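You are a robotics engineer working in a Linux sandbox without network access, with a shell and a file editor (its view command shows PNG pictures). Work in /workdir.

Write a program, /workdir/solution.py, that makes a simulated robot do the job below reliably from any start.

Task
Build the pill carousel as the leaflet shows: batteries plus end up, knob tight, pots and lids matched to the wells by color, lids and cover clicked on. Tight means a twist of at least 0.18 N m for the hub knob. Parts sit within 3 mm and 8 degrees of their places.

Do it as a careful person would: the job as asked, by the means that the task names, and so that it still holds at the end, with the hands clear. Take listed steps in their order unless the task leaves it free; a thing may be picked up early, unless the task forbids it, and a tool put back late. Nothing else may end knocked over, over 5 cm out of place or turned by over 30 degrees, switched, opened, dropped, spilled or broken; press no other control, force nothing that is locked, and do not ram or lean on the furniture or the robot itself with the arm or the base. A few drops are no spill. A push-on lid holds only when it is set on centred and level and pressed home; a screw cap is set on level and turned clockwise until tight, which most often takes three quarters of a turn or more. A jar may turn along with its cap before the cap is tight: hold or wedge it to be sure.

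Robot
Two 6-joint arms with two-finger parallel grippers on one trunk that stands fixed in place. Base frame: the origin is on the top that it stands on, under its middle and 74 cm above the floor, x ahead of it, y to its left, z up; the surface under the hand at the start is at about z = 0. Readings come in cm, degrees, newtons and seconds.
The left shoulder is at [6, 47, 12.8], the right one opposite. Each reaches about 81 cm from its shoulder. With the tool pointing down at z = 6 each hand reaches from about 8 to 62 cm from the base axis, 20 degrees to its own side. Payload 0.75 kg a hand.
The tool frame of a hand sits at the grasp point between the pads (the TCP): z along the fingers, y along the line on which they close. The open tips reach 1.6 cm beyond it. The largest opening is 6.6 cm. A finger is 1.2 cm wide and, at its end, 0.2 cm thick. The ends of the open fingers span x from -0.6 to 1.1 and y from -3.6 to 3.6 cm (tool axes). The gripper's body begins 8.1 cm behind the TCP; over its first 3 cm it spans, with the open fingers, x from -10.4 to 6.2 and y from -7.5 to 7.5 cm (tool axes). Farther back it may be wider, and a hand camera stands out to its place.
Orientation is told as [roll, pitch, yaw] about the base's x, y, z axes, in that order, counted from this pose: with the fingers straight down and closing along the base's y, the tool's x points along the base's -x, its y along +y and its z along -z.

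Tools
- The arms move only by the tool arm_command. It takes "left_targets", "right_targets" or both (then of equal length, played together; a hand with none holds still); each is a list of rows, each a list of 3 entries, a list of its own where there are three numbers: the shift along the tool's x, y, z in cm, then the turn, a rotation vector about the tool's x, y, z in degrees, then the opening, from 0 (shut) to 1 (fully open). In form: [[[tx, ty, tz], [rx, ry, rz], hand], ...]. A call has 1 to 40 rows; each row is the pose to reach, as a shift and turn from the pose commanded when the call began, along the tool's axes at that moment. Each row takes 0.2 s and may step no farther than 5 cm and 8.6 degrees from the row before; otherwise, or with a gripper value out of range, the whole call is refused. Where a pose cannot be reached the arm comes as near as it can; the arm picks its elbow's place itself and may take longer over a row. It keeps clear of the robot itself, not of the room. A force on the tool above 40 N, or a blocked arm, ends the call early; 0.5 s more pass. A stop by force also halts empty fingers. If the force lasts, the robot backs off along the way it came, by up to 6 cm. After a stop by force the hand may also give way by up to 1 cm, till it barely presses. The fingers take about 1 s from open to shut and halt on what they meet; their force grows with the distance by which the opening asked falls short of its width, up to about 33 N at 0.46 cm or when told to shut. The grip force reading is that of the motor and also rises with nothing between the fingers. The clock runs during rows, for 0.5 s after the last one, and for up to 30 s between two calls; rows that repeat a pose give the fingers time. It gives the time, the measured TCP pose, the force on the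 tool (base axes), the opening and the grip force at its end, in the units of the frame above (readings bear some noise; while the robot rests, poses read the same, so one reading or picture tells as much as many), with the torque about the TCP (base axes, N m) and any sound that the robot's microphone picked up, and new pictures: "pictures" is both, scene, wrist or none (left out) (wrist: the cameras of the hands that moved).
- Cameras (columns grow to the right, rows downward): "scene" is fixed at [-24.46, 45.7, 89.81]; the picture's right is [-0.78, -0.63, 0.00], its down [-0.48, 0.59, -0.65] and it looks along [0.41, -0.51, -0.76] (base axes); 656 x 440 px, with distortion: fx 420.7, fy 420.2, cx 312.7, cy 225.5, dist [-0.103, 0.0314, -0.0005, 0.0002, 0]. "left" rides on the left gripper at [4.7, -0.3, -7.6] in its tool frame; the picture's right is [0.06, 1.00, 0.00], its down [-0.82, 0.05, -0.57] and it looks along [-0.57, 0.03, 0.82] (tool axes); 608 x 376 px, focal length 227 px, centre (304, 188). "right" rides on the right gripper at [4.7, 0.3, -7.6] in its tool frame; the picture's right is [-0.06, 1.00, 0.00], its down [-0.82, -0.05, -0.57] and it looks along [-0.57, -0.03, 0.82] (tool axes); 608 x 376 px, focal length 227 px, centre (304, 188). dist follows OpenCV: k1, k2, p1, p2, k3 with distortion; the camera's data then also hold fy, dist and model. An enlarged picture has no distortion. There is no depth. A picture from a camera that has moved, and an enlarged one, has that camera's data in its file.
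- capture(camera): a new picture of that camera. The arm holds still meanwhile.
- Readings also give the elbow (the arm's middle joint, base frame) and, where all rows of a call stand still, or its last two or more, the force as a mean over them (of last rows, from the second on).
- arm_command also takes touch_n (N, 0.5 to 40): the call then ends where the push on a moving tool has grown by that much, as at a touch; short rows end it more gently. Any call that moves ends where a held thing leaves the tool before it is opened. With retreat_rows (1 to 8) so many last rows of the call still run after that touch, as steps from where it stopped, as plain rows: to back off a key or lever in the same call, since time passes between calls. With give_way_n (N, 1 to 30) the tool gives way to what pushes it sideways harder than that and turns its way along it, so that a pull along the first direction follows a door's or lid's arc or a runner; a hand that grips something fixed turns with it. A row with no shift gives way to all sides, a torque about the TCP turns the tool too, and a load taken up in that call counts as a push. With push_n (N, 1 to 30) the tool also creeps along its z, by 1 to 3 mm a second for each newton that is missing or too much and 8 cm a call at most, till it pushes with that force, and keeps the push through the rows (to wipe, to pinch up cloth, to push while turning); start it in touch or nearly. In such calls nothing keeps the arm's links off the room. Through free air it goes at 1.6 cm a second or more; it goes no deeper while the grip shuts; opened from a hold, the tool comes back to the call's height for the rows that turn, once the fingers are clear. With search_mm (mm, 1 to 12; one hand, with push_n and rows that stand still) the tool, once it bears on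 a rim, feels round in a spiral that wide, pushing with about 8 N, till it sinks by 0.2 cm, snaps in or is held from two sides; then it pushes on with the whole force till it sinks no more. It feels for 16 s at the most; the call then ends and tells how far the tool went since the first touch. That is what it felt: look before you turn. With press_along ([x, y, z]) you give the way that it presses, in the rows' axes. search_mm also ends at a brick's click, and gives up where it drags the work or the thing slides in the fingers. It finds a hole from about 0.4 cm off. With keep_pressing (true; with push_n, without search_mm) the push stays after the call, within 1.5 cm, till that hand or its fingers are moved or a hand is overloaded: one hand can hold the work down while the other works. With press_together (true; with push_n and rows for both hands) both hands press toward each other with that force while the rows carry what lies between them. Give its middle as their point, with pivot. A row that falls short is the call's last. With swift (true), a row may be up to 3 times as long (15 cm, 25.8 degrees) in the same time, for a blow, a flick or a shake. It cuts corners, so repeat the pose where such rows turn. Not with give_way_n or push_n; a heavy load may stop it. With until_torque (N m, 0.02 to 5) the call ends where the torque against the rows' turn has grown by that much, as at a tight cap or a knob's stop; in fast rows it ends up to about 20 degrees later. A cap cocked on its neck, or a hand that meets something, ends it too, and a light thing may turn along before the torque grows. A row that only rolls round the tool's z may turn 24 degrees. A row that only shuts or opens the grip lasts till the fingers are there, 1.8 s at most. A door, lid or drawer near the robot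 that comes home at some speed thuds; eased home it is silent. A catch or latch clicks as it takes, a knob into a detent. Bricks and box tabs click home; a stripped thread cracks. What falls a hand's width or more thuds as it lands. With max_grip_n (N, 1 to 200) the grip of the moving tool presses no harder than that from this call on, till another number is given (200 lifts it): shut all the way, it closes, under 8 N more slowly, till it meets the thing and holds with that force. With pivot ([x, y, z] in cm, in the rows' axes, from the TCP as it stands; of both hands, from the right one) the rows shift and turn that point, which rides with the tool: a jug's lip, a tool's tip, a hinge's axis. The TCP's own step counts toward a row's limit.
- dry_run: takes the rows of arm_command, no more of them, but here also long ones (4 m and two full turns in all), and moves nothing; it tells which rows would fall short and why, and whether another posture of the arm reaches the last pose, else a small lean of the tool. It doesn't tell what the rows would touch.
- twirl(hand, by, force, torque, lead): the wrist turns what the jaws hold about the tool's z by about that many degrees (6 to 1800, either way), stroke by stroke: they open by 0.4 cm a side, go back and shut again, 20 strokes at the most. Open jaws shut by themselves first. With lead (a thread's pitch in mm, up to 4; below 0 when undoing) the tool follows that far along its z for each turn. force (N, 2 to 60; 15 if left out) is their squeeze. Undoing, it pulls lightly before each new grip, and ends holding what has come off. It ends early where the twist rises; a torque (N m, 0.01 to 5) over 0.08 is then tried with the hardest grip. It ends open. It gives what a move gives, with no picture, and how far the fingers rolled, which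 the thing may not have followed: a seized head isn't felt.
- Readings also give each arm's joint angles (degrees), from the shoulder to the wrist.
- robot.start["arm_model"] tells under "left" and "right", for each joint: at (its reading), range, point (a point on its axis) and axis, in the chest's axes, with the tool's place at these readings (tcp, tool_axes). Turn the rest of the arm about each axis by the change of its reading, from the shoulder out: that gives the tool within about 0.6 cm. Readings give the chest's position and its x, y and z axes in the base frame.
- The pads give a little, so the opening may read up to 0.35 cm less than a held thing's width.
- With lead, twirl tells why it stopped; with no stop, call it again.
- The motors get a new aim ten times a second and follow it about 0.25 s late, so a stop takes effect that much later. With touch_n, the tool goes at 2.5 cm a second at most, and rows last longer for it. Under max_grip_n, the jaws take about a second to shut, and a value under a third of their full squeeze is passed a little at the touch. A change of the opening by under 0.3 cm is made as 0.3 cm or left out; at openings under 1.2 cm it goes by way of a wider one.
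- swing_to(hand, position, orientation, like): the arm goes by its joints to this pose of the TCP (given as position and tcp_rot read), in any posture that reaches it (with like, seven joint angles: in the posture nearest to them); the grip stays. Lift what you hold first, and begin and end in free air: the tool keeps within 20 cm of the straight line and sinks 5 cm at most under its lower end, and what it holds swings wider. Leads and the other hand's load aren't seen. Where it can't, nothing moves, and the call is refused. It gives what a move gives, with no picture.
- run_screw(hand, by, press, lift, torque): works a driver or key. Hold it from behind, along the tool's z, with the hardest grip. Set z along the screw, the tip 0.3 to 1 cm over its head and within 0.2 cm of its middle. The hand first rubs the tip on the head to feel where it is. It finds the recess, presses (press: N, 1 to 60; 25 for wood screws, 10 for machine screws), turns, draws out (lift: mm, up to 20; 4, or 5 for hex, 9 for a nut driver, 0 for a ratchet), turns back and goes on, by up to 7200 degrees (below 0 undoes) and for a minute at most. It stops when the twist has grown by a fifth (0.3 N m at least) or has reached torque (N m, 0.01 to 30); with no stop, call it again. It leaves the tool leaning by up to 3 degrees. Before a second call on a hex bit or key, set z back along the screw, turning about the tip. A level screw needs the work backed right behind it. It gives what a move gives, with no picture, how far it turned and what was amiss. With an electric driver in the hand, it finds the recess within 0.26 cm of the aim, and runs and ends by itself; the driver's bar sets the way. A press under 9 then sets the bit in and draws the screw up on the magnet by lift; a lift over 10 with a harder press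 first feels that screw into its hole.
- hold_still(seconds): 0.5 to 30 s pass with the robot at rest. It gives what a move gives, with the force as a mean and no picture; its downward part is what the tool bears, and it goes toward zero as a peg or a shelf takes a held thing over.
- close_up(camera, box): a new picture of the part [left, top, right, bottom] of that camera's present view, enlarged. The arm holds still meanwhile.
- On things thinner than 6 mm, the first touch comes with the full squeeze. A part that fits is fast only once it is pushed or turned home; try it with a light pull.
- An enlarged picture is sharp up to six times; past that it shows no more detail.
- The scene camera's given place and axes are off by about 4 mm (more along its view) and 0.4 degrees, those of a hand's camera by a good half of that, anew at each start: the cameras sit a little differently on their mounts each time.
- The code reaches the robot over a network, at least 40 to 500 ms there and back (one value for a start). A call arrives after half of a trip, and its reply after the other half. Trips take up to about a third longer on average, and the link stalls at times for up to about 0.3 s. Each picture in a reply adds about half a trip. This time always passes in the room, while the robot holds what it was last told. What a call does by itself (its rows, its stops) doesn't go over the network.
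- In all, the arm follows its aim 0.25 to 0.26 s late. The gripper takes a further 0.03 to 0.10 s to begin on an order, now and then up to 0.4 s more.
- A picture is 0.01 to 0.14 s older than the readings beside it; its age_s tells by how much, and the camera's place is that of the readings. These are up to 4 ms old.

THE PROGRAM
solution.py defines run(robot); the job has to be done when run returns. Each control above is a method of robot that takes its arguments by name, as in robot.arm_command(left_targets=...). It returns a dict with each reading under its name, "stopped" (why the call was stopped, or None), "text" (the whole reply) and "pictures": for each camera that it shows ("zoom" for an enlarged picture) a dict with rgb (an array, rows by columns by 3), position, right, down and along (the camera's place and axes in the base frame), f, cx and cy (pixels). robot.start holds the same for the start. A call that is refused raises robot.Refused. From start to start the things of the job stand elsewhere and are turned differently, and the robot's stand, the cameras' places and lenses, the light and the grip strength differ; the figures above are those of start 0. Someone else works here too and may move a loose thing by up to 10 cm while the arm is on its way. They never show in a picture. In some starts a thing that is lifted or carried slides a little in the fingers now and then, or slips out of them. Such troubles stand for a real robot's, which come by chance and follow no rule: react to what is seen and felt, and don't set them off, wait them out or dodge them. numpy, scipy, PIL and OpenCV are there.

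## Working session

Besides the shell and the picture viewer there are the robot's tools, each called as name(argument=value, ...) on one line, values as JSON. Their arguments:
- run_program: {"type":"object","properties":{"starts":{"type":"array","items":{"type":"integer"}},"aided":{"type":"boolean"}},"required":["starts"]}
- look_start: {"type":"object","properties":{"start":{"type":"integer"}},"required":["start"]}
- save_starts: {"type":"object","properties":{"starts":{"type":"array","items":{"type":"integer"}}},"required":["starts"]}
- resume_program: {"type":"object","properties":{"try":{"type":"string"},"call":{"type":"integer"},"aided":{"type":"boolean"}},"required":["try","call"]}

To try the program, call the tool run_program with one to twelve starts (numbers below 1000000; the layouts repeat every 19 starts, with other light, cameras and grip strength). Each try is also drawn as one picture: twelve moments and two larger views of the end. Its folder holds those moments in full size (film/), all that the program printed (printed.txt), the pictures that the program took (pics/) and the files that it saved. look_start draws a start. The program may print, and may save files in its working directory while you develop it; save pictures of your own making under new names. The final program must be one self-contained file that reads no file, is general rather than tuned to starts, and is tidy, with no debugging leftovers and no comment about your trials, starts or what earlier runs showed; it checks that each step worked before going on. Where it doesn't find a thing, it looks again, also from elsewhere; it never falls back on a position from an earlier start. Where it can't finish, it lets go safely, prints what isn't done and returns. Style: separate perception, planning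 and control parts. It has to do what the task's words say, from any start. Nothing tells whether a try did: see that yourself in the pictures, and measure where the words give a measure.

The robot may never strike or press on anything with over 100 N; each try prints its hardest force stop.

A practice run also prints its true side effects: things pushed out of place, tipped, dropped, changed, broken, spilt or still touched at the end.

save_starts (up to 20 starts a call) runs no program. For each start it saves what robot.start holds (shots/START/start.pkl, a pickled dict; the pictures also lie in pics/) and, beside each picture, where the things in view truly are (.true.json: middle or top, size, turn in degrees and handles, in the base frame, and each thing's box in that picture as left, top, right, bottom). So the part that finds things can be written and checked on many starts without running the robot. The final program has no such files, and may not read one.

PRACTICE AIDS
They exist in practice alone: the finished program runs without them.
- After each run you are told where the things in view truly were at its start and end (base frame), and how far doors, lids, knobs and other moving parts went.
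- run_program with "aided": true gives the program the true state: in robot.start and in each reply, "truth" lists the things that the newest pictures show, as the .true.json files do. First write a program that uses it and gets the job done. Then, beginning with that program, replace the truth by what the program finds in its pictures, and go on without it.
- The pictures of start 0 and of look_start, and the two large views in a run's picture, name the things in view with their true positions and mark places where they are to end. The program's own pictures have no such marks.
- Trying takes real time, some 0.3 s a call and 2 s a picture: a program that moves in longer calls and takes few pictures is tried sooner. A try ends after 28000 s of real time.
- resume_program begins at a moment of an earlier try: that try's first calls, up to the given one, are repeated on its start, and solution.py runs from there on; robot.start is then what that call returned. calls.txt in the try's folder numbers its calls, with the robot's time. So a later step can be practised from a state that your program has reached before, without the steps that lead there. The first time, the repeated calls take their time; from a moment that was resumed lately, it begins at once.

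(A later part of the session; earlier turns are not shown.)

```bash
cd /workdir && cat src/c_parts.py src/g_plan.py
```

```text
# ======================================================================================
# The parts. Each has its origin in the middle of its underside; the base has it under the pin.
# ======================================================================================

COLOURS = ('red', 'orange', 'yellow', 'green', 'blue', 'purple', 'pink')
WELLS = {colour: 6.4 * spin(2, -90 - k * 360 / 7)[:2, 0] for k, colour in enumerate(COLOURS)}
CELL_HOLES = ((13.72, -1.9), (13.72, 1.9))
DECK, HOLDER_TOP, PIN_TOP, WELL_FLOOR, WELL_RIM = 2.2, 4.39, 7.0, 0.35, 1.6


def circle(radius, z, at=(0, 0), count=24):
    a = np.linspace(0, 2 * np.pi, count, endpoint=False)
    return np.c_[at[0] + radius * np.cos(a), at[1] + radius * np.sin(a), np.full(count, z)]


def base_shape():
    shape = Shape().solid_tube(0, 10.29, 0, DECK).ring(10.3, 1.79).ring(10.3, DECK).ring(10.3, 0)
    shape.solid_box([8, -5, 0], [16.7, 5, DECK]).solid_box([-4.4, -13.5, 0], [4.4, -8, DECK])
    shape.box([11.73, -4, DECK], [15.72, 4, HOLDER_TOP])
    shape.solid_tube(0, 0.39, DECK, PIN_TOP).wall(0.39, DECK, 6.0).ring(0.39, DECK)
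    for hole in CELL_HOLES:
        shape.ring(1.367, HOLDER_TOP, hole)
    for y in (-12.9, -10.92):
        shape.line([-3.6, y, DECK], [0.2, y, DECK])
    for x in (-3.92, 0.5):
        shape.line([x, -12.6, DECK], [x, -11.2, DECK])
    return shape


def wheel_shape():
    shape = Shape().solid_tube(0.95, 9.8, 0, WELL_FLOOR).ring(9.8, WELL_FLOOR).tube(0.95, 1.58, WELL_FLOOR, 3.6)
    for well in WELLS.values():
        shape.tube(2.03, 2.25, WELL_FLOOR, WELL_RIM, well).ring(2.03, WELL_FLOOR, well)
    return shape


def capped(radius, shoulder_z, top_radius, height, hem=0.0):
    """A drum whose flat top is a little narrower than its wall."""
    shape = Shape().solid_tube(0, radius, 0, shoulder_z).solid_tube(0, top_radius, 0, height)
    return shape.wall(radius, hem, shoulder_z).ring(radius, hem).ring(top_radius, height)


def leaflet_shape():
    """The folded card, with the origin in the middle of its front foot and x pointing behind it."""
    face = [(0, -21, 0), (0, 21, 0), (15, 21, 26), (15, -21, 26)]
    shape = Shape().solid_hull(face + [(19, -21, 0), (19, 21, 0)])
    for a, b in zip(face, face[1:] + face[:1]):
        shape.line(a, b)
    return shape


@dataclass(eq=False, repr=False)
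class Kind:
    name: str
    shape: Shape
    radius: float
    height: float
    skin: np.ndarray
    period: float = 0.0
    width: float = 0.0
    bite: float = 0.0
    tilt_doubt: float = 0.8
    size_doubt: float = 0.008
    least_merit: float = 0.55
    topples: bool = False

    @property
    def lying(self):
        return pose(turn([0, 90, 0]), [-self.height / 2, 0, self.radius])

    @property
    def attitudes(self):
        return (UPRIGHT, self.lying) if self.topples else (UPRIGHT,)


BASE = Kind('base', base_shape(), 10.3, PIN_TOP, circle(7, DECK), period=360, tilt_doubt=0.3, size_doubt=0.003,
            least_merit=0.5)
WHEEL = Kind('wheel', wheel_shape(), 9.8, 3.6, circle(3.2, WELL_FLOOR), period=360 / 7, width=3.16, bite=1.8,
             tilt_doubt=0.3, size_doubt=0.002, least_merit=0.5)
COVER = Kind('cover', Shape().box([-2.355, -4.36, 0], [2.355, 4.36, 4.47]), 5.0, 4.47, circle(1.8, 4.47), period=180,
             width=4.71, bite=2.0)
BATTERY = Kind('battery', capped(1.3, 4.7, 1.22, 4.83, 0.12).ring(1.3, 3.3).ring(0.34, 4.97), 1.3, 5.0,
               np.r_[circle(0.8, 4.84), circle(1.3, 4.0)], width=2.6, bite=2.0, least_merit=0.52, topples=True)
BUSHING = Kind('bushing', Shape().tube(0.54, 0.9, 0, 3.8), 0.9, 3.8, np.r_[circle(0.72, 3.8), circle(0.9, 2.5)],
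               width=1.8, bite=1.8, least_merit=0.5, topples=True)
KNOB = Kind('knob', capped(1.71, 1.32, 1.62, 1.66), 1.72, 1.9, circle(1.2, 1.8), width=3.42, bite=1.5)
POT = Kind('pot', Shape().solid_tube(1.58, 1.87, 0, 3.38).solid_tube(0, 1.8, 0, 0.3).wall(1.87, 0.5, 3.38).ring(1.87, 3.38)
           .ring(1.58, 3.38).ring(1.82, 0), 1.9, 3.38, np.r_[circle(1.73, 3.38), circle(1.87, 2.5), circle(1.58, 2.7)],
           width=3.75, bite=1.6, topples=True)
LID = Kind('lid', capped(2.22, 0.95, 2.09, 1.25).ring(2.22, 0.82), 2.25, 1.25, np.r_[circle(1.85, 1.25), circle(2.22, 0.5)],
           width=4.42, bite=0.95)
LEAFLET = Kind('leaflet', leaflet_shape(), 28.0, 26.0, np.array([[15 * s, y, 26 * s] for s in (0.2, 0.5, 0.8) for y in range(-18, 19, 4)]),
               period=360, least_merit=0.4)


@dataclass(eq=False, repr=False)
class Part:
    """`state` is one of lost, loose, held and fitted; `attitude` is the pose on the carrier apart from x, y and yaw."""
    kind: Kind
    colour: str = ''
    state: str = 'lost'
    carrier: 'Part' = None
    attitude: np.ndarray = None

    def __str__(self):
        return f'{self.colour} {self.kind.name}'.strip()

    @property
    def stack(self):
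        """This part and all those that carry it."""
        return [self, *self.carrier.stack] if self.carrier else [self]


@dataclass
class Seat:
    """Where a part belongs on its carrier.

    The part passes over everything at the height `clear` above it and has to be in line within `tolerance` at `mouth`.
    The `marks` are the parts by which the camera finds the seat.
    """
    carrier: Part
    offset: np.ndarray
    clear: float
    mouth: float
    tolerance: float
    marks: tuple


# ======================================================================================
# Planning: which hand takes a part, how it is turned, and which way it goes.
# ======================================================================================

PRECISE_STRETCH, FULL_STRETCH = 58.6, 59.8
LEANS, STEEP_LEANS = (0, 10, 20, 28, -10, -20), (36, 45, 53, 60, -30, -38)
RELAY_COST = 3.0
PLAY = (0.9, 0.6, 0.35)


@dataclass
class Grasp:
    """One end of a move: the tool's pose, and how far each finger stands off the part while open."""
    cost: float = math.inf
    tool: np.ndarray = None
    play: float = 0.0


@dataclass
class Move:
    """`stop` is a resting pose on the way to the seat, or None if the move ends there."""
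    hand: str = ''
    take: Grasp = None
    leave: Grasp = None
    stop: np.ndarray = None
    cost: float = math.inf


def bearing(hand, frame):
    return heading(frame[:3, 3] - shoulder(hand))


def tool_yaw(tool):
    return heading(tool[:3, 1]) - 90


def twist_of(hand, tool):
    return wrap(tool_yaw(tool) - bearing(hand, tool))


def around(hand, radius, angle, z, lean=0.0):
    """A tool pose that points away from the shoulder; positive angles are on the arm's outer side."""
    angle *= SIDES[hand]
    return pose(pointing(angle, lean), [*(shoulder(hand)[:2] + radius * spin(2, angle)[:2, 0]), z])


def within_reach(hand, tool):
    wrist = tool[:3, 3] - HAND * tool[:3, 2] - shoulder(hand)
    excess = math.hypot(*wrist[:2]) - math.sqrt(max(FULL_STRETCH ** 2 - wrist[2] ** 2, 0))
    return shifted(tool, -max(excess, 0) * unit(wrist * [1, 1, 0]))


def grip_pose(kind, point, yaw, lean):
    """The tool's pose with the fingertips' pads at this point."""
    axes = pointing(yaw, lean)
    return pose(axes, point - axes @ [0 if kind is KNOB else 0.2, 0, TIP - 0.15 - 0.5 * math.sin(math.radians(abs(lean)))])


def grip_point(kind, frame):
    if is_lying(frame):
        return carry(frame, [0, 0, 0.62 * kind.height]) + max(1.15 - kind.radius, 0) * UP
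    return carry(frame, [0, 0, kind.height - kind.bite + 0.15])


def cheapest(options):
    return min(options, key=lambda option: option.cost)


def outline(kind):
    """Points on a part's outside."""
    if kind is COVER:
        return np.array(list(itertools.product((-2.36, 0, 2.36), np.linspace(-4.36, 4.36, 5), (0, 4.47))))
    top = WELL_RIM if kind is WHEEL else kind.height
    return np.r_[circle(kind.radius, 0, count=int(8 + 4 * kind.radius)), circle(kind.radius, top, count=12), [[0, 0, 0]]]


class Planner:
    def __init__(self, world):
        self.world = world

    def obstacles(self, near, within, but=()):
        return [(FIXTURES, np.eye(4)), *self.world.solids(near, within, but)]

    @staticmethod
    def room(points, obstacles):
        """How far each point is from the table and the obstacles."""
        room = points[:, 2].copy()
        for shape, frame in obstacles:
            room = np.minimum(room, shape.distances(carry(inverse(frame), points)))
        return room

    def grasp_at(self, hand, kind, tool, obstacles):
        """What it costs to bring the hand down to this pose and to open or shut it there."""
        raised = shifted(tool, 3 * UP)
        joints = joints_for(hand, tool)
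        if stretch(hand, raised) > PRECISE_STRETCH or (np.abs(joints - JOINT_RANGE.mean(1)) > np.ptp(JOINT_RANGE, axis=1) / 2 - 8).any():
            return Grasp()
        cramp = max(18 - np.linalg.norm((tool[:3, 3] - HAND * tool[:3, 2] - shoulder(hand))[:2]), 0)
        strain = max(stretch(hand, raised) - 54, 0) ** 2 / 20 + cramp ** 2 / 20 + abs(twist_of(hand, tool)) / 150
        best = Grasp()
        for play in PLAY:
            points, needs = hand_points(min(kind.width + 2 * play, WIDEST))
            low = carry(tool, points)
            spare = self.room(np.r_[low, low + 6 * UP], obstacles) - np.tile(needs, 2)
            spare[:len(low)] += (low[:, 2] < 0.6) * 0.3
            cost = strain + PLAY[0] - play + 4 * max(0.5 - spare.min(), 0)
            if spare.min() > 0 and cost < best.cost:
                best = Grasp(cost, tool, play)
            if spare.min() > 0.5 or spare.min() < -0.8:
                break
        return best

    def grasps(self, hand, part, frame, lean):
        """The grasps of a part at this pose, by their yaw relative to it."""
        obstacles = self.obstacles(frame[:3, 3], 16, [part])
        yaws = (0, 180) if is_lying(frame) else (90, 270) if part.kind is COVER else range(0, 360, 15)
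        point = grip_point(part.kind, frame)
        return [self.grasp_at(hand, part.kind, grip_pose(part.kind, point, yaw_of(frame) + yaw, lean), obstacles) for yaw in yaws]

    def release(self, hand, part, held, goal):
        """The cheapest way to leave a part, held as it is, at its goal."""
        obstacles = self.obstacles(goal[:3, 3], 16, [part])
        step = 360 if part.kind is WHEEL or is_lying(goal) else part.kind.period or 15
        return cheapest(self.grasp_at(hand, part.kind, spun(goal, yaw) @ inverse(held), obstacles) for yaw in np.arange(0, 360, step))

    @staticmethod
    def pair(hand, kind, lean, takes, leaves):
        """The cheapest move from these grasps at its two ends; the wheel must be held the same way at both."""
        pairs = zip(takes, leaves) if kind is WHEEL else [(cheapest(takes), cheapest(leaves))]
        return cheapest(Move(hand, take, leave, None, take.cost + leave.cost + abs(lean) / 10) for take, leave in pairs)

    def aside(self, hand, part, held, attitude, take=Grasp(0.0)):
        """The cheapest move that leaves a part, held so, on the free table; if it lies, then with its foot outward."""
        best = Move()
        for spot in self.free_spots(part, hand, count=12):
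            rest = (spun(spot, 90) if is_lying(attitude) else spot) @ attitude
            leave = self.release(hand, part, held, rest)
            best = cheapest([best, Move(hand, take, leave, rest, take.cost + leave.cost + RELAY_COST * is_lying(rest))])
            if leave.cost < 1:
                break
        return best

    def onward(self, hand, part, held, goal, regrip):
        """The move for a part that is in the hand already: to its goal if that can be, else to where it can be gripped anew."""
        askew = part.kind is KNOB and (angle_between(held[:3, 2], -UP) > 4 or abs(held[0, 3]) > 0.5)
        leave = Grasp() if regrip or askew else self.release(hand, part, held, goal)
        if leave.cost < math.inf and angle_between(leave.tool[:3, 2], -UP) < 35:
            return Move(hand, Grasp(0.0), leave, None, leave.cost)
        return cheapest(self.aside(hand, part, held, attitude) for attitude in part.kind.attitudes)

    def righting(self, part):
        """The next move that gets a lying part on its foot; it may first have to be laid where the hand has room to lean."""
        start = self.world.pose_of(part)
        for attitude, leans in ((UPRIGHT, STEEP_LEANS), (part.kind.lying, LEANS + STEEP_LEANS)):
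            takes = sorted(((take.cost, hand, take) for hand in SIDES for lean in leans
                            for take in self.grasps(hand, part, start, lean) if take.cost < math.inf), key=lambda way: way[0])
            best = cheapest([Move(), *(self.aside(hand, part, inverse(take.tool) @ start, attitude, take) for _, hand, take in takes[:6])])
            if best.cost < math.inf:
                break
        return best

    def move(self, part, goal):
        """The next move that brings a part toward its goal, by way of a free spot if that is better."""
        kind, start = part.kind, self.world.pose_of(part)
        if is_lying(start):
            return self.righting(part)
        takes = {way: self.grasps(way[0], part, start, way[1]) for way in itertools.product(SIDES, LEANS + (36, -30))}
        leaves = {way: self.grasps(way[0], part, goal, way[1]) for way in itertools.product(SIDES, (0,) if kind is KNOB else LEANS)}
        best = cheapest(self.pair(way[0], kind, way[1], takes[way], leaves[way]) for way in leaves)
        first, second = (min(ends, key=lambda way: min(grasp.cost for grasp in ends[way]) + abs(way[1]) / 10) for ends in (takes, leaves))
        least = sum(min(grasp.cost for grasp in ends[way]) + abs(way[1]) / 10 for ends, way in ((takes, first), (leaves, second)))
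        for spot in self.free_spots(part, first[0], second[0]) if least + RELAY_COST < best.cost else ():
            move = self.pair(first[0], kind, first[1], takes[first], self.grasps(first[0], part, spot, first[1]))
            onward = self.pair(second[0], kind, second[1], self.grasps(second[0], part, spot, second[1]), leaves[second])
            if move.cost + onward.cost + RELAY_COST < best.cost:
                best = Move(move.hand, move.take, move.leave, spot, move.cost + onward.cost + RELAY_COST)
        return best

    def handle(self, lids):
        """The hand, its pose and the lid by which the wheel is turned most easily."""
        ways = []
        for hand, lid, lean in itertools.product(SIDES, lids, LEANS):
            frame = self.world.pose_of(lid)
            tool = pose(pointing(bearing(hand, frame), lean))
            tool = shifted(tool, carry(frame, [0, 0, LID.height]) - carry(tool, lowest_tip(tool)))
            if self.room(carry(tool, hand_points(0)[0]), self.obstacles(frame[:3, 3], 16, lid.stack)).min() > 0.2:
                ways.append((max(stretch(hand, tool) - 50, 0) + lean / 5, hand, tool, lid))
        return min(ways, key=lambda way: way[0])[1:]

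    def free_spots(self, part, *hands, count=6):
        """Resting poses on the free table that these hands reach with ease, the best first."""
        grid = np.array([(x, y, 0) for x in np.arange(6, 50, 1.5) for y in np.arange(-45, 46, 1.5)])
        room = self.world.room_at(grid, [part]) - part.kind.radius
        spans = np.array([np.linalg.norm(grid[:, :2] - shoulder(hand)[:2], axis=1) for hand in hands])
        high = self.room(grid + 9 * UP, self.obstacles(grid.mean(0), 70, [part]))
        merit = (np.minimum(room, 4) + 0.3 * np.minimum(high, 8) - 0.5 * np.maximum(spans - 49, 0).sum(0) - 0.3 * np.maximum(22 - spans, 0).sum(0)
                 - 0.02 * np.linalg.norm(grid - self.world.pose_of(part)[:3, 3], axis=1))
        spots = []
        for k in np.argsort(-merit):
            if room[k] > 1.2 and len(spots) < count and all(np.linalg.norm(grid[k] - spot[:3, 3]) > 4 for spot in spots):
                spots.append(standing(*grid[k], 0.5 * (bearing(hands[0], pose(None, grid[k])) + bearing(hands[-1], pose(None, grid[k]))) + 90))
        return spots

    @staticmethod
    def viewpoints(middle):
        """Hands and their poses for looking at a place from two sides, and then at the table around it, the nearest first."""
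        grid = sorted((np.array(place, float) for place in itertools.product((10, 26, 42, 58), range(-63, 64, 18))),
                      key=lambda place: np.linalg.norm(place - middle))
        for place, twist in [(middle, 0), (middle, 70), (middle, -70)] + [(place, 0) for place in grid]:
            hand = 'left' if place[1] > 0 else 'right'
            away = place - shoulder(hand)[:2]
            if np.linalg.norm(away) > 8:
                yaw, reach = heading(away) + twist, np.linalg.norm(away)
                axes = pointing(yaw, np.clip(1.5 * (reach - 50), 0, 18) * (twist == 0))
                spot = shoulder(hand)[:2] + unit(away) * np.clip(reach - 4 * (twist == 0), 17, 48)
                yield hand, pose(axes, [*spot, 17])

    def route(self, hand, start, goal, gap, load=None):
        """Tool poses from start to goal that keep the hand, and the points of its load, clear of everything."""
        points, needs = hand_points(gap)
        if load is not None:
            points, needs = np.r_[points, load], np.r_[needs, np.full(len(load), 0.1)]
        obstacles = self.obstacles((start[:3, 3] + goal[:3, 3]) / 2, distance(start, goal) / 2 + 30)
        best = (-math.inf, None)
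        for lift, bow in itertools.product((0, 2, 4, 6, 8, 11, 14, 18, 22), (0, None, 0.25, -0.25)):
            path = self.arch(hand, start, goal, min(start[2, 3], goal[2, 3]) + lift, bow)
            spare = (self.room(np.vstack([carry(tool, points) for tool in path]), obstacles).reshape(len(path), -1) - needs).min(1)
            gone = np.r_[0, np.cumsum(np.linalg.norm(np.diff([tool[:3, 3] for tool in path], axis=0), axis=1))]
            wanted = np.minimum(1.6, np.minimum(spare[0] + 0.15 * gone, spare[-1] + 0.15 * (gone[-1] - gone)))
            cramped = max(0, 15 - min(distance(tool, pose(None, shoulder(hand))) for tool in path[len(path) // 3:-len(path) // 3]))
            merit = (spare - wanted).min() - 0.1 * cramped
            if merit > best[0] + 0.05:
                best = (merit, path)
            if merit > -0.1:
                break
        if best[0] < -0.1: note('   tight route', best[0])  #dev
        return best[1]

    @staticmethod
    def arch(hand, start, goal, height, bow):
        """A path that rises to a height, crosses and comes down; it bulges by `bow` times its length, or curves about the shoulder."""
        ends, foot = np.array([start[:3, 3], goal[:3, 3]]), shoulder(hand) * [1, 1, 0]
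        radii = np.linalg.norm(ends[:, :2] - foot[:2], axis=1)
        bearings, twists = [bearing(hand, tool) for tool in (start, goal)], [twist_of(hand, tool) for tool in (start, goal)]
        leans = [turn_vector(spin(2, -tool_yaw(tool)) @ tool[:3, :3] @ TOOL_DOWN) for tool in (start, goal)]
        span = max(distance(start, goal), abs(twists[1] - twists[0]) / 5, np.linalg.norm(leans[1] - leans[0]) / 4, 1.0)
        path = []
        for t in np.linspace(0, 1, int(span / 1.5) + 2):
            straight = ends[0] + t * (ends[1] - ends[0])
            curved = foot + np.interp(t, (0, 1), radii) * spin(2, np.interp(t, (0, 1), bearings))[:, 0]
            place = curved if bow is None else straight + bow * math.sin(math.pi * t) * np.cross(UP, ends[1] - ends[0])
            yaw = heading(place - foot) + np.interp(t, (0, 1), twists)
            axes = spin(2, yaw) @ turn(leans[0] + t * (leans[1] - leans[0])) @ TOOL_DOWN
            path.append(pose(axes, [*place[:2], max(height, min(ends[:, 2]) if height > min(ends[:, 2]) else straight[2])]))
        for k, tool in enumerate(path):
            along = span * k / (len(path) - 1)
            tool[2, 3] = max(tool[2, 3], start[2, 3] - 0.7 * along, goal[2, 3] - 0.7 * (span - along))
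        path = [start, *steps_between(start, path[0], 1.5), *path[1:], *steps_between(path[-1], goal, 1.5)]
        return [start, *(within_reach(hand, tool) for tool in path[1:-1]), goal]
```

```bash
cd /workdir && cat src/h_control.py src/e_belief.py
```

```text
# ======================================================================================
# Control: moving an arm with soft, sticky joints to where it is truly wanted.
# ======================================================================================

STIFFNESS = np.radians([43, 265, 227, 10, 37, 10])
SHOULDER_JOINT, WRIST_JOINTS = 1, [3, 4]


class Mishap(Exception):
    """Something went otherwise than planned; the step can be tried again."""


class Link:
    """The line to the robot; it keeps the latest readings and the sounds heard."""

    def __init__(self, robot):
        self.robot, self.readings, self.sounds = robot, robot.start, ''

    def call(self, name, **arguments):
        try:
            reply = getattr(self.robot, name)(**arguments)
        except self.robot.Refused as refusal:
            raise Mishap(f'refused: {refusal}') from refusal
        if 'left_position' in reply:
            self.readings = reply
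        self.sounds += ''.join(re.findall(r'heard:.*', reply['text']))
        return reply

    def heard_click(self):
        return bool(re.search('snap|click', self.sounds))


class Arm:
    """`aim` is the commanded pose, `read` the one that the motors tell and `tool` the true one.

    A joint rests anywhere in a band about its aim plus its sag. To turn it, the aim leads by the band's half
    width; to keep it still, the aim goes to the band's middle.
    """

    def __init__(self, link, belief, hand):
        self.link, self.belief, self.hand = link, belief, hand
        self.aim, self.aim_known, self.opening, self.bias = self.read, False, WIDEST, np.zeros(6)

    def reading(self, name):
        return self.link.readings[f'{self.hand}_{name}']

    @property
    def read(self):
        return pose(Rotation.from_euler('xyz', self.reading('tcp_rot'), degrees=True).as_matrix() @ TOOL_DOWN,
                    self.reading('position'))

    @property
    def joints(self):
        return joints_for(self.hand, self.read)

    @property
    def tool(self):
        return self.belief.true_tool(self.hand, self.read)

    @property
    def gap(self):
        return self.reading('finger_gap')

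    def still(self, joints):
        """The aim at which the joints rest at these angles."""
        return joints - 0.46 * gravity_load(self.hand, joints) - self.bias

    def band(self, joints):
        return 0.22 + 0.245 * np.abs(gravity_load(self.hand, joints))

    def take_charge(self):
        """In free air, tell the arm outright to be where it is, so that its aim is known."""
        aim = tool_at(self.hand, self.still(self.joints))
        self.link.call('swing_to', hand=self.hand, position=aim[:3, 3].tolist(), like=self.reading('joint angles'),
                       orientation=Rotation.from_matrix(aim[:3, :3] @ TOOL_DOWN).as_euler('xyz', degrees=True).tolist())
        self.aim, self.aim_known = aim, True

    def send(self, rows, end, **options):
        """One call with these shifts and turns, which leave the aim at the pose `end`."""
        rows = [[shift.tolist(), vector.tolist(), min(self.opening / WIDEST, 1.0)] for shift, vector in rows]
        reply = self.link.call('arm_command', **{f'{self.hand}_targets': rows}, **options)
        if reply['stopped']:
            self.aim, self.aim_known = self.read, False
            raise Mishap(reply['stopped'])
        self.aim = end

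    def play(self, aims, **options):
        """Send aims that are given as joint angles."""
        poses = []
        for joints in aims:
            poses += steps_between(poses[-1] if poses else self.aim, tool_at(self.hand, joints), 4.8, 8.4)
        while poses:
            rows = [(move[:3, 3], turn_vector(move[:3, :3])) for move in inverse(self.aim) @ np.array(poses[:40])]
            rows = list(itertools.takewhile(lambda row: np.linalg.norm(row[1]) < 165, rows))
            self.send(rows, poses[len(rows) - 1], **options)
            poses = poses[len(rows):]

    def lead(self, path, **options):
        """Bring the joints through these angles and keep them at the last ones."""
        path = np.array([self.joints, *path])
        ahead, behind = (np.clip(np.arange(1, len(path)) + k, 0, len(path) - 1) for k in (1, -3))
        ways = np.clip((path[ahead] - path[behind]) / 0.15, -1, 1)
        aims = [self.still(joints) + way * self.band(joints) for joints, way in zip(path[1:], ways)]
        self.play([*aims, aims[-1], aims[-1], self.still(path[-1])], **options)
        return self.joints - path[-1]

    def follow(self, tools, **options):
        return self.lead([self.belief.read_joints(self.hand, tool) for tool in tools], **options)

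    def slide(self, *goals, pace=0.6):
        """Go straight from pose to pose."""
        self.follow([tool for a, b in zip([self.tool, *goals], goals) for tool in steps_between(a, b, pace)])
        note('   slide off', self.tool[:3, 3] - goals[-1][:3, 3], 'F', self.reading('contact_force'))  #dev

    def travel(self, path, pace):
        """Follow a path through free air at up to `pace` cm a row, starting and ending gently."""
        lengths = [max(np.linalg.norm(b[:3, 3] - a[:3, 3]), pace * angle_apart(a, b) / 7.5, 1e-6) for a, b in zip(path, path[1:])]
        marks, tools, gone = np.r_[0, np.cumsum(lengths)], [], 0.0
        while gone < marks[-1]:
            gone = min(marks[-1], gone + min(pace, 0.8 + 0.5 * gone, 0.5 + 0.35 * (marks[-1] - gone)))
            k = min(np.searchsorted(marks, gone, side='right'), len(path) - 1)
            tools.append(between(path[k - 1], path[k], (gone - marks[k - 1]) / lengths[k - 1]))
        miss = self.follow(tools)
        note('   travel', self.hand, 'miss', miss, 'bias', self.bias)  #dev
        if self.aim_known:
            self.bias += 0.2 * np.clip(miss, -0.5, 0.5) * [0, 1, 1, 0, 1, 0]
        else:
            self.take_charge()

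    def point_at(self, joints, point):
        """Where a point of the tool truly is when the motors tell these angles."""
        return carry(tool_at(self.hand, joints + self.belief.joint_error(self.hand, joints)), point)

    def dipped(self, joints, point, z):
        """The angles after the shoulder alone has brought a point of the tool to this height."""
        joints = joints.copy()
        for _ in range(2):
            now = self.point_at(joints, point)
            joints[SHOULDER_JOINT] += math.degrees((now[2] - z) / np.linalg.norm((now - shoulder(self.hand))[:2]))
        return joints

    def dip(self, point, z):
        """Raise or lower a point of the tool by the shoulder alone, which hardly lets it stray sideways."""
        start, goal = self.joints, self.dipped(self.joints, point, z)
        lead = np.sign(goal - start) * self.band(goal)
        aims = np.tile(joints_for(self.hand, self.aim), (7, 1))
        moving = [self.still(start + share * (goal - start)) + lead for share in (0, 0.35, 0.7, 1, 1, 1)]
        aims[:, SHOULDER_JOINT] = np.array([*moving, self.still(goal)])[:, SHOULDER_JOINT]
        self.play(aims)
        note('   dip', 'moved', self.joints - goal)  #dev

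    def line_up(self, point, target, tolerance, tries=6):
        """Turn the wrist until a dip would bring a point of the tool to the target; tells how far off it stays."""
        for attempt in range(tries + 1):
            joints = self.joints
            there = self.dipped(joints, point, target[2])
            miss = (self.point_at(there, point) - target)[:2]
            note('   line up', attempt, miss)  #dev
            if np.linalg.norm(miss) < tolerance * (1 + 0.12 * attempt) or attempt == tries:
                return float(np.linalg.norm(miss))
            reach = np.array([self.point_at(self.dipped(there + step, point, target[2]), point) - self.point_at(there, point)
                              for step in np.eye(6)[WRIST_JOINTS]])[:, :2].T
            change = np.zeros(6)
            change[WRIST_JOINTS] = -np.linalg.solve(reach, miss)
            change[WRIST_JOINTS] *= np.abs(change[WRIST_JOINTS]) * np.linalg.norm(reach, axis=0) > 0.5 * tolerance
            self.shake(joints + change, np.sign(change))

    def shake(self, joints, ways):
        """Rock the chosen joints about these angles, ever less, so that they stick in the band's middle."""
        middle = np.where(ways, self.still(joints), joints_for(self.hand, self.aim))
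        self.play([middle + ways * swing for swing in (0.9, -0.9, 0.8, -0.7, 0.6, -0.5, 0.4, -0.3, 0)])

    def press(self, point, force):
        """Bear straight down on what a point of the tool rests on."""
        joints = self.joints
        sink = np.array([self.point_at(joints - step / 2, point)[2] - self.point_at(joints + step / 2, point)[2] for step in np.eye(6)])
        bend = force * np.degrees(sink) / 100 / STIFFNESS
        start, goal = joints_for(self.hand, self.aim), self.still(joints) + bend + np.clip(bend / 0.3, -1, 1) * self.band(joints)
        self.play([start + share * (goal - start) for share in (0.35, 0.7, 1, 1)])
        note('   press', force, 'z', self.point_at(self.joints, point), 'F', self.reading('contact_force'), self.link.sounds)  #dev

    def lower_until_touch(self):
        with contextlib.suppress(Mishap):
            self.follow(steps_between(self.tool, shifted(self.tool, (TIP - self.tool[2, 3]) * UP), 0.5), touch_n=12)

    def relax(self):
        self.play([self.still(self.joints)] * 2)

    def set_fingers(self, opening, **options):
        self.opening = opening
        self.send([np.zeros((2, 3))], self.aim, **options)

    def roll(self, angle, pace, **options):
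        """Turn the hand about its own axis, clockwise as seen from behind it."""
        vectors = np.outer(np.linspace(0, angle, math.ceil(abs(angle) / pace) + 1)[1:], UP)
        self.send([(np.zeros(3), vector) for vector in vectors], self.aim @ pose(turn(vectors[-1])), **options)


# ======================================================================================
# Perception: one Kalman filter for the arms' errors, the cameras' mounts and the parts' places.
# ======================================================================================

GATE = 7.0


class Belief:
    """An arm's state is its joints' offsets and sag and its camera's turn and shift; a part's is x, y, yaw."""

    ARM_DOUBT = [1.0, 1.0, 1.0, 2.5, 2.5, 4.0] + [0, 0.3, 0.3, 0, 0.8, 0] + [0.2] * 3 + [0.17] * 3
    SCENE_DOUBT = [0.35] * 3 + [0.5] * 3

    def __init__(self):
        self.mean, self.spread, self.slots = np.zeros(0), np.zeros((0, 0)), {}
        for hand in SIDES:
            self.reset(hand, np.zeros(len(self.ARM_DOUBT)), self.ARM_DOUBT)
        self.reset('scene', np.zeros(6), self.SCENE_DOUBT)

    def reset(self, key, mean, doubt):
        if key not in self.slots:
            self.slots[key] = np.arange(len(mean)) + len(self.mean)
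            self.mean, self.spread = np.pad(self.mean, (0, len(mean))), np.pad(self.spread, (0, len(mean)))
        slot = self.slots[key]
        self.mean[slot] = mean
        self.spread[slot] = self.spread[:, slot] = 0
        self.loosen(key, doubt)

    def loosen(self, key, doubt):
        self.spread[self.slots[key], self.slots[key]] += np.square(doubt)

    def state(self, key):
        return self.mean[self.slots[key]]

    def joint_error(self, hand, joints):
        state = self.state(hand)
        return state[:6] + state[6:12] * gravity_load(hand, joints)

    def true_tool(self, hand, read):
        joints = joints_for(hand, read)
        return tool_at(hand, joints + self.joint_error(hand, joints)) @ inverse(tool_at(hand, joints)) @ read

    def read_joints(self, hand, tool):
        joints = joints_for(hand, tool)
        return joints - self.joint_error(hand, joints)

    def mount(self, hand):
        state = self.state(hand)
        return pose(turn(state[12:15]) @ MOUNTS[hand][:3, :3], MOUNTS[hand][:3, 3] + state[15:])

    def camera(self, source, read_camera):
        if source in SIDES:
            return self.true_tool(source, read_camera @ inverse(MOUNTS[source])) @ self.mount(source)
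        state = self.state(source)
        return pose(turn(state[:3]) @ read_camera[:3, :3], read_camera[:3, 3] + state[3:])

    def place(self, part, frame, doubt=1.0, carrier=None):
        """Start afresh on a part that rests at this pose; from now on it moves with its carrier, if it has one."""
        frame = inverse(self.pose_of(carrier)) @ frame if carrier else frame
        part.carrier, part.attitude = carrier, inverse(standing(*frame[:2, 3], 0, yaw_of(frame))) @ frame
        self.reset(part, [*frame[:2, 3], yaw_of(frame)], [doubt, doubt, 10 * doubt])

    def pose_of(self, part):
        x, y, yaw = self.state(part)
        return (self.pose_of(part.carrier) if part.carrier else UPRIGHT) @ standing(x, y, 0, yaw) @ part.attitude

    def unsettle(self, part, shift):
        """Allow that a part's stack has shifted by about so much, and that its members have moved within their play."""
        for member in part.stack:
            self.loosen(member, [0.03, 0.03, 0.8] if member.carrier else [shift, shift, 0.15 + shift])

    def update(self, keys, expect, fit, noise):
        """Take in a fitted pose unless it is too surprising; returns by how many deviations it was."""
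        def miss():
            expected = expect()
            return np.r_[turn_vector(fit.pose[:3, :3] @ expected[:3, :3].T), fit.pose[:3, 3] - expected[:3, 3]]

        residual, jacobian = miss(), np.zeros((6, len(self.mean)))
        for index in np.concatenate([self.slots[key] for key in keys]):
            self.mean[index] += 1e-3
            jacobian[:, index] = (residual - miss()) / 1e-3
            self.mean[index] -= 1e-3
        noise = noise + 4 * np.linalg.inv(fit.information + 1e-5 * np.eye(6))
        weight = np.linalg.inv(jacobian @ self.spread @ jacobian.T + noise)
        surprise = math.sqrt(residual @ weight @ residual)
        if surprise < GATE:
            gain = self.spread @ jacobian.T @ weight / max(1.0, surprise / 4) ** 2
            self.mean += gain @ residual
            self.spread -= gain @ jacobian @ self.spread
            self.spread = (self.spread + self.spread.T) / 2
        return surprise

    def see(self, view, part, fit):
        """Take in a resting part's fit in a view; returns how surprising it was."""
        sight = fit.pose[:3, 3] - view.eye
        noise = np.diag([part.kind.tilt_doubt ** 2] * 3 + [0.02 ** 2] * 3)
        noise[3:, 3:] += np.outer(sight, sight) * part.kind.size_doubt ** 2
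        assumed = view.camera
        return self.update((view.source, *part.stack), lambda: assumed @ inverse(
            self.camera(view.source, view.read_camera)) @ self.pose_of(part), fit, noise)
```

```bash
cd /workdir && sed -n 1,290p src/i_job.py
```

```text
# ======================================================================================
# The job: getting about and finding things.
# ======================================================================================

VIEWPOINTS = ((48, -60, 0), (44, -10, 10), (32, -10, 10), (26, 10, 0), (14, 40, -10), (14, 0, 0), (14, -80, 0), (21, -80, 0),
              (32, -30, 0))
WIDE = [104, 0, 504, 247]


class Trouble(Exception):
    """A step that can't be done."""


def ball(kind, frame, margin):
    return carry(frame, [0, 0, kind.height / 2]), math.hypot(kind.radius, kind.height / 2) + margin


class Scout:
    """Moves the hands about and keeps the world up to date."""

    def __init__(self, robot):
        self.link, self.world = Link(robot), World()
        self.eyes, self.planner = Eyes(self.link, self.world), Planner(self.world)
        self.arms = {hand: Arm(self.link, self.world.belief, hand) for hand in SIDES}
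        self.parked, self.given_up = set(), set()

    def go(self, hand, goal):
        """Bring a hand to a pose, with the other one out of its way."""
        for other in set(SIDES) - self.parked - {hand}:
            self.park(other)
        self.parked.discard(hand)
        self.drive(hand, goal)

    def drive(self, hand, goal):
        arm, world, goal = self.arms[hand], self.world, within_reach(hand, goal)
        if world.is_holding(hand):
            load = carry(world.held_pose(), outline(world.hold.part.kind))
            arm.travel(self.planner.route(hand, arm.tool, goal, arm.gap, load), 3.2)
        else:
            arm.travel(self.planner.route(hand, arm.tool, goal, max(arm.gap, arm.opening)), 4.2)

    def park(self, hand):
        self.drive(hand, around(hand, 27, -12, 20))
        self.parked.add(hand)

    def view_from(self, hand, tool):
        self.go(hand, tool)
        if self.arms[hand].opening < WIDEST and not self.world.is_holding(hand):
            self.arms[hand].set_fingers(WIDEST)
        return self.eyes.take(hand, WIDE)

    def look(self, hand, *balls):
        """An enlarged picture of these (middle, radius) pairs."""
        points = [middle + radius * way for middle, radius in balls for way in np.r_[np.eye(3), -np.eye(3)]]
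        return self.eyes.aim_at(hand, np.array(points), self.arms[hand].tool)

    def survey(self):
        world, eyes = self.world, self.eyes
        far_side = np.array(list(itertools.product((42, 70), (-35, 45), (0, 26))), float)
        scenes, views = [], {}
        for hand, arm in self.arms.items():
            self.drive(hand, pose(arm.tool[:3, :3], [*arm.tool[:2, 3], max(arm.tool[2, 3], 24)]))
        for hand in SIDES:
            scenes.append(eyes.aim_at('scene', far_side))
            views[hand] = [self.view_from(hand, around(hand, radius, angle, 25, lean)) for radius, angle, lean in VIEWPOINTS]
        left, right = views['left'], views['right']
        eyes.find(LEAFLET, scenes)
        for part, order in ((world.base, [view for pair in zip(left, right) for view in pair]), (world.wheel, left[::-1] + right)):
            eyes.find(part.kind, order)
            self.require(part)
            eyes.calibrate(part, left + right + scenes)
        eyes.find(LEAFLET, left[:4] + right[:4])
        for kind in (POT, LID):
            eyes.find(kind, right[::-1] + left)
        for kind in (COVER, KNOB, BATTERY, BUSHING):
            eyes.find(kind, left[::-1] + right)
        note('LOST', [str(part) for part in world.lost()])  #dev

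    def search(self, part, patience=None):
        """Look for a lost part from nearby, beginning where it was last or where its like are; tells whether it was found."""
        world = self.world
        known = [other for other in world.parts if other.attitude is not None and other.kind is not LEAFLET]
        hints = [other for other in known if other is part] or [other for other in known if other.kind is part.kind] or known
        middle = np.mean([world.pose_of(other)[:2, 3] for other in hints], axis=0) if hints else np.array([30.0, 0.0])
        note('SEARCH', part, middle)  #dev
        for hand, tool in itertools.islice(self.planner.viewpoints(middle), patience):
            view = self.view_from(hand, tool)
            for attitude in part.kind.attitudes:
                self.eyes.find(part.kind, [view], attitude)
                if part.state != 'lost':
                    return True
        return False

    def require(self, part):
        """Find a lost part; if it doesn't show nearby, it may have been taken for one of its like."""
        if part.state == 'lost' and not self.search(part, 6):
            for other in self.world.parts:
                if other.kind is part.kind and other.state == 'loose':
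                    other.state = 'lost'
            if not self.search(part):
                raise Trouble(f'the {part} is nowhere to be seen')

    def find_lost(self, needed):
        """Look everywhere for the lost parts that are needed now, and briefly for those that might be in the way."""
        for part in self.world.lost():
            if part in needed:
                self.require(part)
            elif part.state == 'lost' and part not in self.given_up | {self.world.leaflet} and not self.search(part, 9):
                self.given_up.add(part)


# ======================================================================================
# The job: taking parts and putting them in their places.
# ======================================================================================

POT_ORDER = ('green', 'yellow', 'orange', 'red', 'pink', 'purple', 'blue')
LARGE = (COVER, WHEEL)
CLICK_FORCES = (17, 22, 27, 31)
THREAD_PITCH, TWIST_WANTED, TWIST_ENOUGH = 0.125, 0.44, 0.36


class Builder(Scout):
    """`move` is the move under way; `setbacks` counts the mishaps with its part, `mishaps` those since it was gripped."""

    def __init__(self, robot):
        super().__init__(robot)
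        self.move, self.setbacks, self.mishaps = None, 0, 0

    @property
    def arm(self):
        return self.arms[self.move.hand]

    @property
    def load(self):
        return self.world.hold.part

    @property
    def load_pose(self):
        return self.arm.tool @ self.world.held_pose()

    @property
    def foot(self):
        """The middle of the held part's underside, in the tool's axes."""
        return self.world.held_pose()[:3, 3]

    def steps(self):
        """The parts and their seats in the leaflet's order."""
        world, base, wheel = self.world, self.world.base, self.world.wheel
        for battery, hole in zip(world.batteries, CELL_HOLES):
            yield battery, Seat(base, standing(*hole, 2.4), 2.0, HOLDER_TOP - 2.4, 0.05, (base,))
        yield world.cover, Seat(base, standing(13.72, 0, 3.2), 4.3, HOLDER_TOP - 3.2, 0.07, (base, *world.batteries))
        yield world.bushing, Seat(base, standing(0, 0, DECK), 4.8, PIN_TOP - DECK, 0.07, (base, world.cover))
        yield wheel, Seat(base, standing(0, 0, 2.4), 4.6, 3.6, 0.06, (base, world.bushing))
        yield world.knob, Seat(base, standing(0, 0, 6.05), 1.0, PIN_TOP - 6.05, 0.06, (wheel,))
        for colour in POT_ORDER:
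            yield world.pots[colour], Seat(wheel, standing(*WELLS[colour], WELL_FLOOR), 1.6, WELL_RIM - WELL_FLOOR, 0.08, (wheel,))
        for colour in POT_ORDER:
            yield world.lids[colour], Seat(world.pots[colour], standing(0, 0, 2.5), 1.3, 0.9, 0.06, (wheel, world.pots[colour]))

    # ---------------------------------------------------------------- taking

    def sight(self, part):
        """Make sure from above that a part and its neighbours are where they were."""
        world, eyes = self.world, self.eyes
        view = eyes.take(self.move.hand, WIDE)
        world.belief.loosen(part, [0.6, 0.6, 4])
        gone = [] if eyes.observe(view, part, 1.5) else [part]
        gone += eyes.missing(eyes.correct(view), [other for other in world.parts if other.state == 'loose' and other is not part])
        for other in gone:
            other.state = 'lost'
        if gone:
            raise Mishap(f'the {gone[0]} is not where it was')

    def pick(self, part):
        kind, world, arm, take = part.kind, self.world, self.arm, self.move.take
        planned = world.pose_of(part)
        arm.opening = min(kind.width + 2 * take.play, WIDEST)
        self.go(arm.hand, shifted(take.tool, (kind.bite + (9 if kind is WHEEL else 4.5)) * UP))
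        self.sight(part)
        frame = world.pose_of(part)
        if kind.period or is_lying(frame):
            grip = frame @ inverse(planned) @ take.tool
        else:
            grip = shifted(take.tool, frame[:3, 3] - planned[:3, 3])
        tips = np.array([0, 0, TIP])
        arm.slide(shifted(grip, (kind.bite + 2) * UP), shifted(grip, (kind.bite + 0.5) * UP), pace=1.0)
        arm.line_up(tips, carry(grip, tips) + (kind.bite + 0.5) * UP, 0.1 if kind is KNOB else take.play / 3.5, 3)
        arm.slide(grip)
        for _ in range(3):
            if not -0.35 < arm.tool[2, 3] - grip[2, 3] < 0.17:
                arm.dip(tips, carry(grip, tips)[2] - 0.05)
        arm.set_fingers(0, max_grip_n=200)
        note('   gripped', part, 'gap', arm.gap, arm.reading('finger_force'), 'off', arm.tool[:3, 3] - grip[:3, 3])  #dev
        if not self.fits_fingers(kind):
            part.state = 'lost'
            raise Mishap(f'the fingers missed the {part}')
        held = inverse(arm.tool) @ frame
        held[1, 3] -= carry(held, [0, 0, kind.height - kind.bite / 2])[1]
        world.take_hold(arm.hand, part, held)
        self.mishaps = 0

    def fits_fingers(self, kind):
        return self.arm.opening == 0 and -0.55 < self.arm.gap - kind.width < 0.2

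    def tool_for(self, goal, height=0.0):
        """The tool's pose that has the held part so far above its goal, turned as planned as far as the part allows."""
        kind, back = self.load.kind, inverse(self.world.held_pose())
        spare = wrap(tool_yaw(self.move.leave.tool) - tool_yaw(goal @ back))
        if kind is WHEEL or is_lying(goal):
            spare = 0
        elif kind.period:
            spare -= wrap(spare, kind.period)
        return shifted(spun(goal, spare), height * UP) @ back

    def check_load(self, goal, marks=(), shift=0.07):
        """Measure the held part and the marks of its goal in one picture; returns the marks that showed."""
        part, world, before = self.load, self.world, self.load_pose
        if not self.fits_fingers(part.kind):
            raise Mishap(f'the {part} has left the fingers')
        view = self.look(self.move.hand, ball(part.kind, before, 0.3), (goal[:3, 3], part.kind.radius + 2.5))
        if not self.eyes.measure_hold(view, 0.07 + 0.02 * self.setbacks):
            raise Mishap(f'the {part} does not show between the fingers')
        after = self.load_pose
        if np.linalg.norm(after[:3, 3] - before[:3, 3]) > 0.5 or angle_between(after[:3, 2], before[:3, 2]) > 4:
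            raise Mishap(f'the {part} has slid in the fingers')
        if marks:
            world.belief.unsettle(marks[-1], shift)
        return [mark for mark in marks if self.eyes.observe(view, mark, 0.5 + 3 * shift)]

    # ---------------------------------------------------------------- leaving

    def let_go(self, goal, carrier=None):
        """Open the fingers on a part that rests at about this pose and lift them clear of it."""
        arm, part, kind = self.arm, self.load, self.load.kind
        arm.relax()
        tool, frame = arm.tool, self.load_pose
        arm.set_fingers(min(kind.width + 2 * min(self.move.leave.play, 0.6), WIDEST))
        rest = spun(pose(goal[:3, :3], [*frame[:2, 3], goal[2, 3]]), yaw_of(frame) - yaw_of(goal))
        self.world.belief.place(part, rest, 0.15, carrier)
        part.state, self.world.hold = 'loose', None
        top = shifted(tool, (kind.bite + (9 if kind is WHEEL else 3.5)) * UP)
        arm.slide(shifted(tool, (kind.bite + 0.5) * UP), within_reach(arm.hand, top), pace=0.8)

    def set_down(self):
        arm, spot = self.arm, self.move.stop
        self.go(arm.hand, self.tool_for(spot, 2.0))
        if self.mishaps < 5:
            self.check_load(spot)
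        arm.slide(self.tool_for(spot, 0.8), self.tool_for(spot, -0.15), pace=0.4)
        if self.load_pose[2, 3] > spot[2, 3] + 0.5 and self.mishaps < 5:
            raise Mishap(f'something lies under the {self.load}')
        self.let_go(spot)

    def preview(self, seat):
        """Look at a seat with the hand as it will stand there, before a large part hides it."""
        world, hand = self.world, self.move.hand
        view = self.view_from(hand, shifted(self.move.leave.tool, (seat.clear + 2) * UP))
        world.belief.unsettle(seat.marks[-1], 0.25)
        if not [mark for mark in seat.marks if self.eyes.observe(view, mark, 1.2)]:
            self.find_again(seat)

    def approach(self, seat):
        """Carry the held part over its seat."""
        goal, large = self.world.seat_pose(seat), self.load.kind in LARGE
        self.go(self.move.hand, self.tool_for(goal, seat.clear + 1.6))
        if not self.check_load(goal, seat.marks, 0.05 if large else 0.25) and not large:
            self.find_again(seat)

    def find_again(self, seat):
        """Look for a seat from higher up, else count the base as lost; either way the move must be planned anew."""
        base = self.world.base
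        for hand, tool in itertools.islice(self.planner.viewpoints(self.world.pose_of(base)[:2, 3]), 3):
            view = self.view_from(hand, shifted(tool, 5 * UP))
            self.world.belief.loosen(base, [2, 2, 6])
            if self.eyes.observe(view, seat.marks[0], 4.0, VAGUE, (-8, 0, 8)):
                break
        else:
            base.state = 'lost'
        raise Mishap(f'the {seat.carrier} was not where it had been')

    def enter(self, seat):
        """Bring the held part into the mouth of its seat."""
        arm, world = self.arm, self.world
        for attempt, nudge in enumerate((0, 0.07, -0.07)):
            goal = world.seat_pose(seat)
            joints = arm.dipped(world.belief.read_joints(arm.hand, self.tool_for(goal, seat.mouth)), self.foot, goal[2, 3] + seat.mouth + 0.3)
            hover = world.belief.true_tool(arm.hand, tool_at(arm.hand, joints))
            arm.slide(*([] if attempt else [shifted(hover, (seat.clear + 0.5 - seat.mouth) * UP)]), hover)
```

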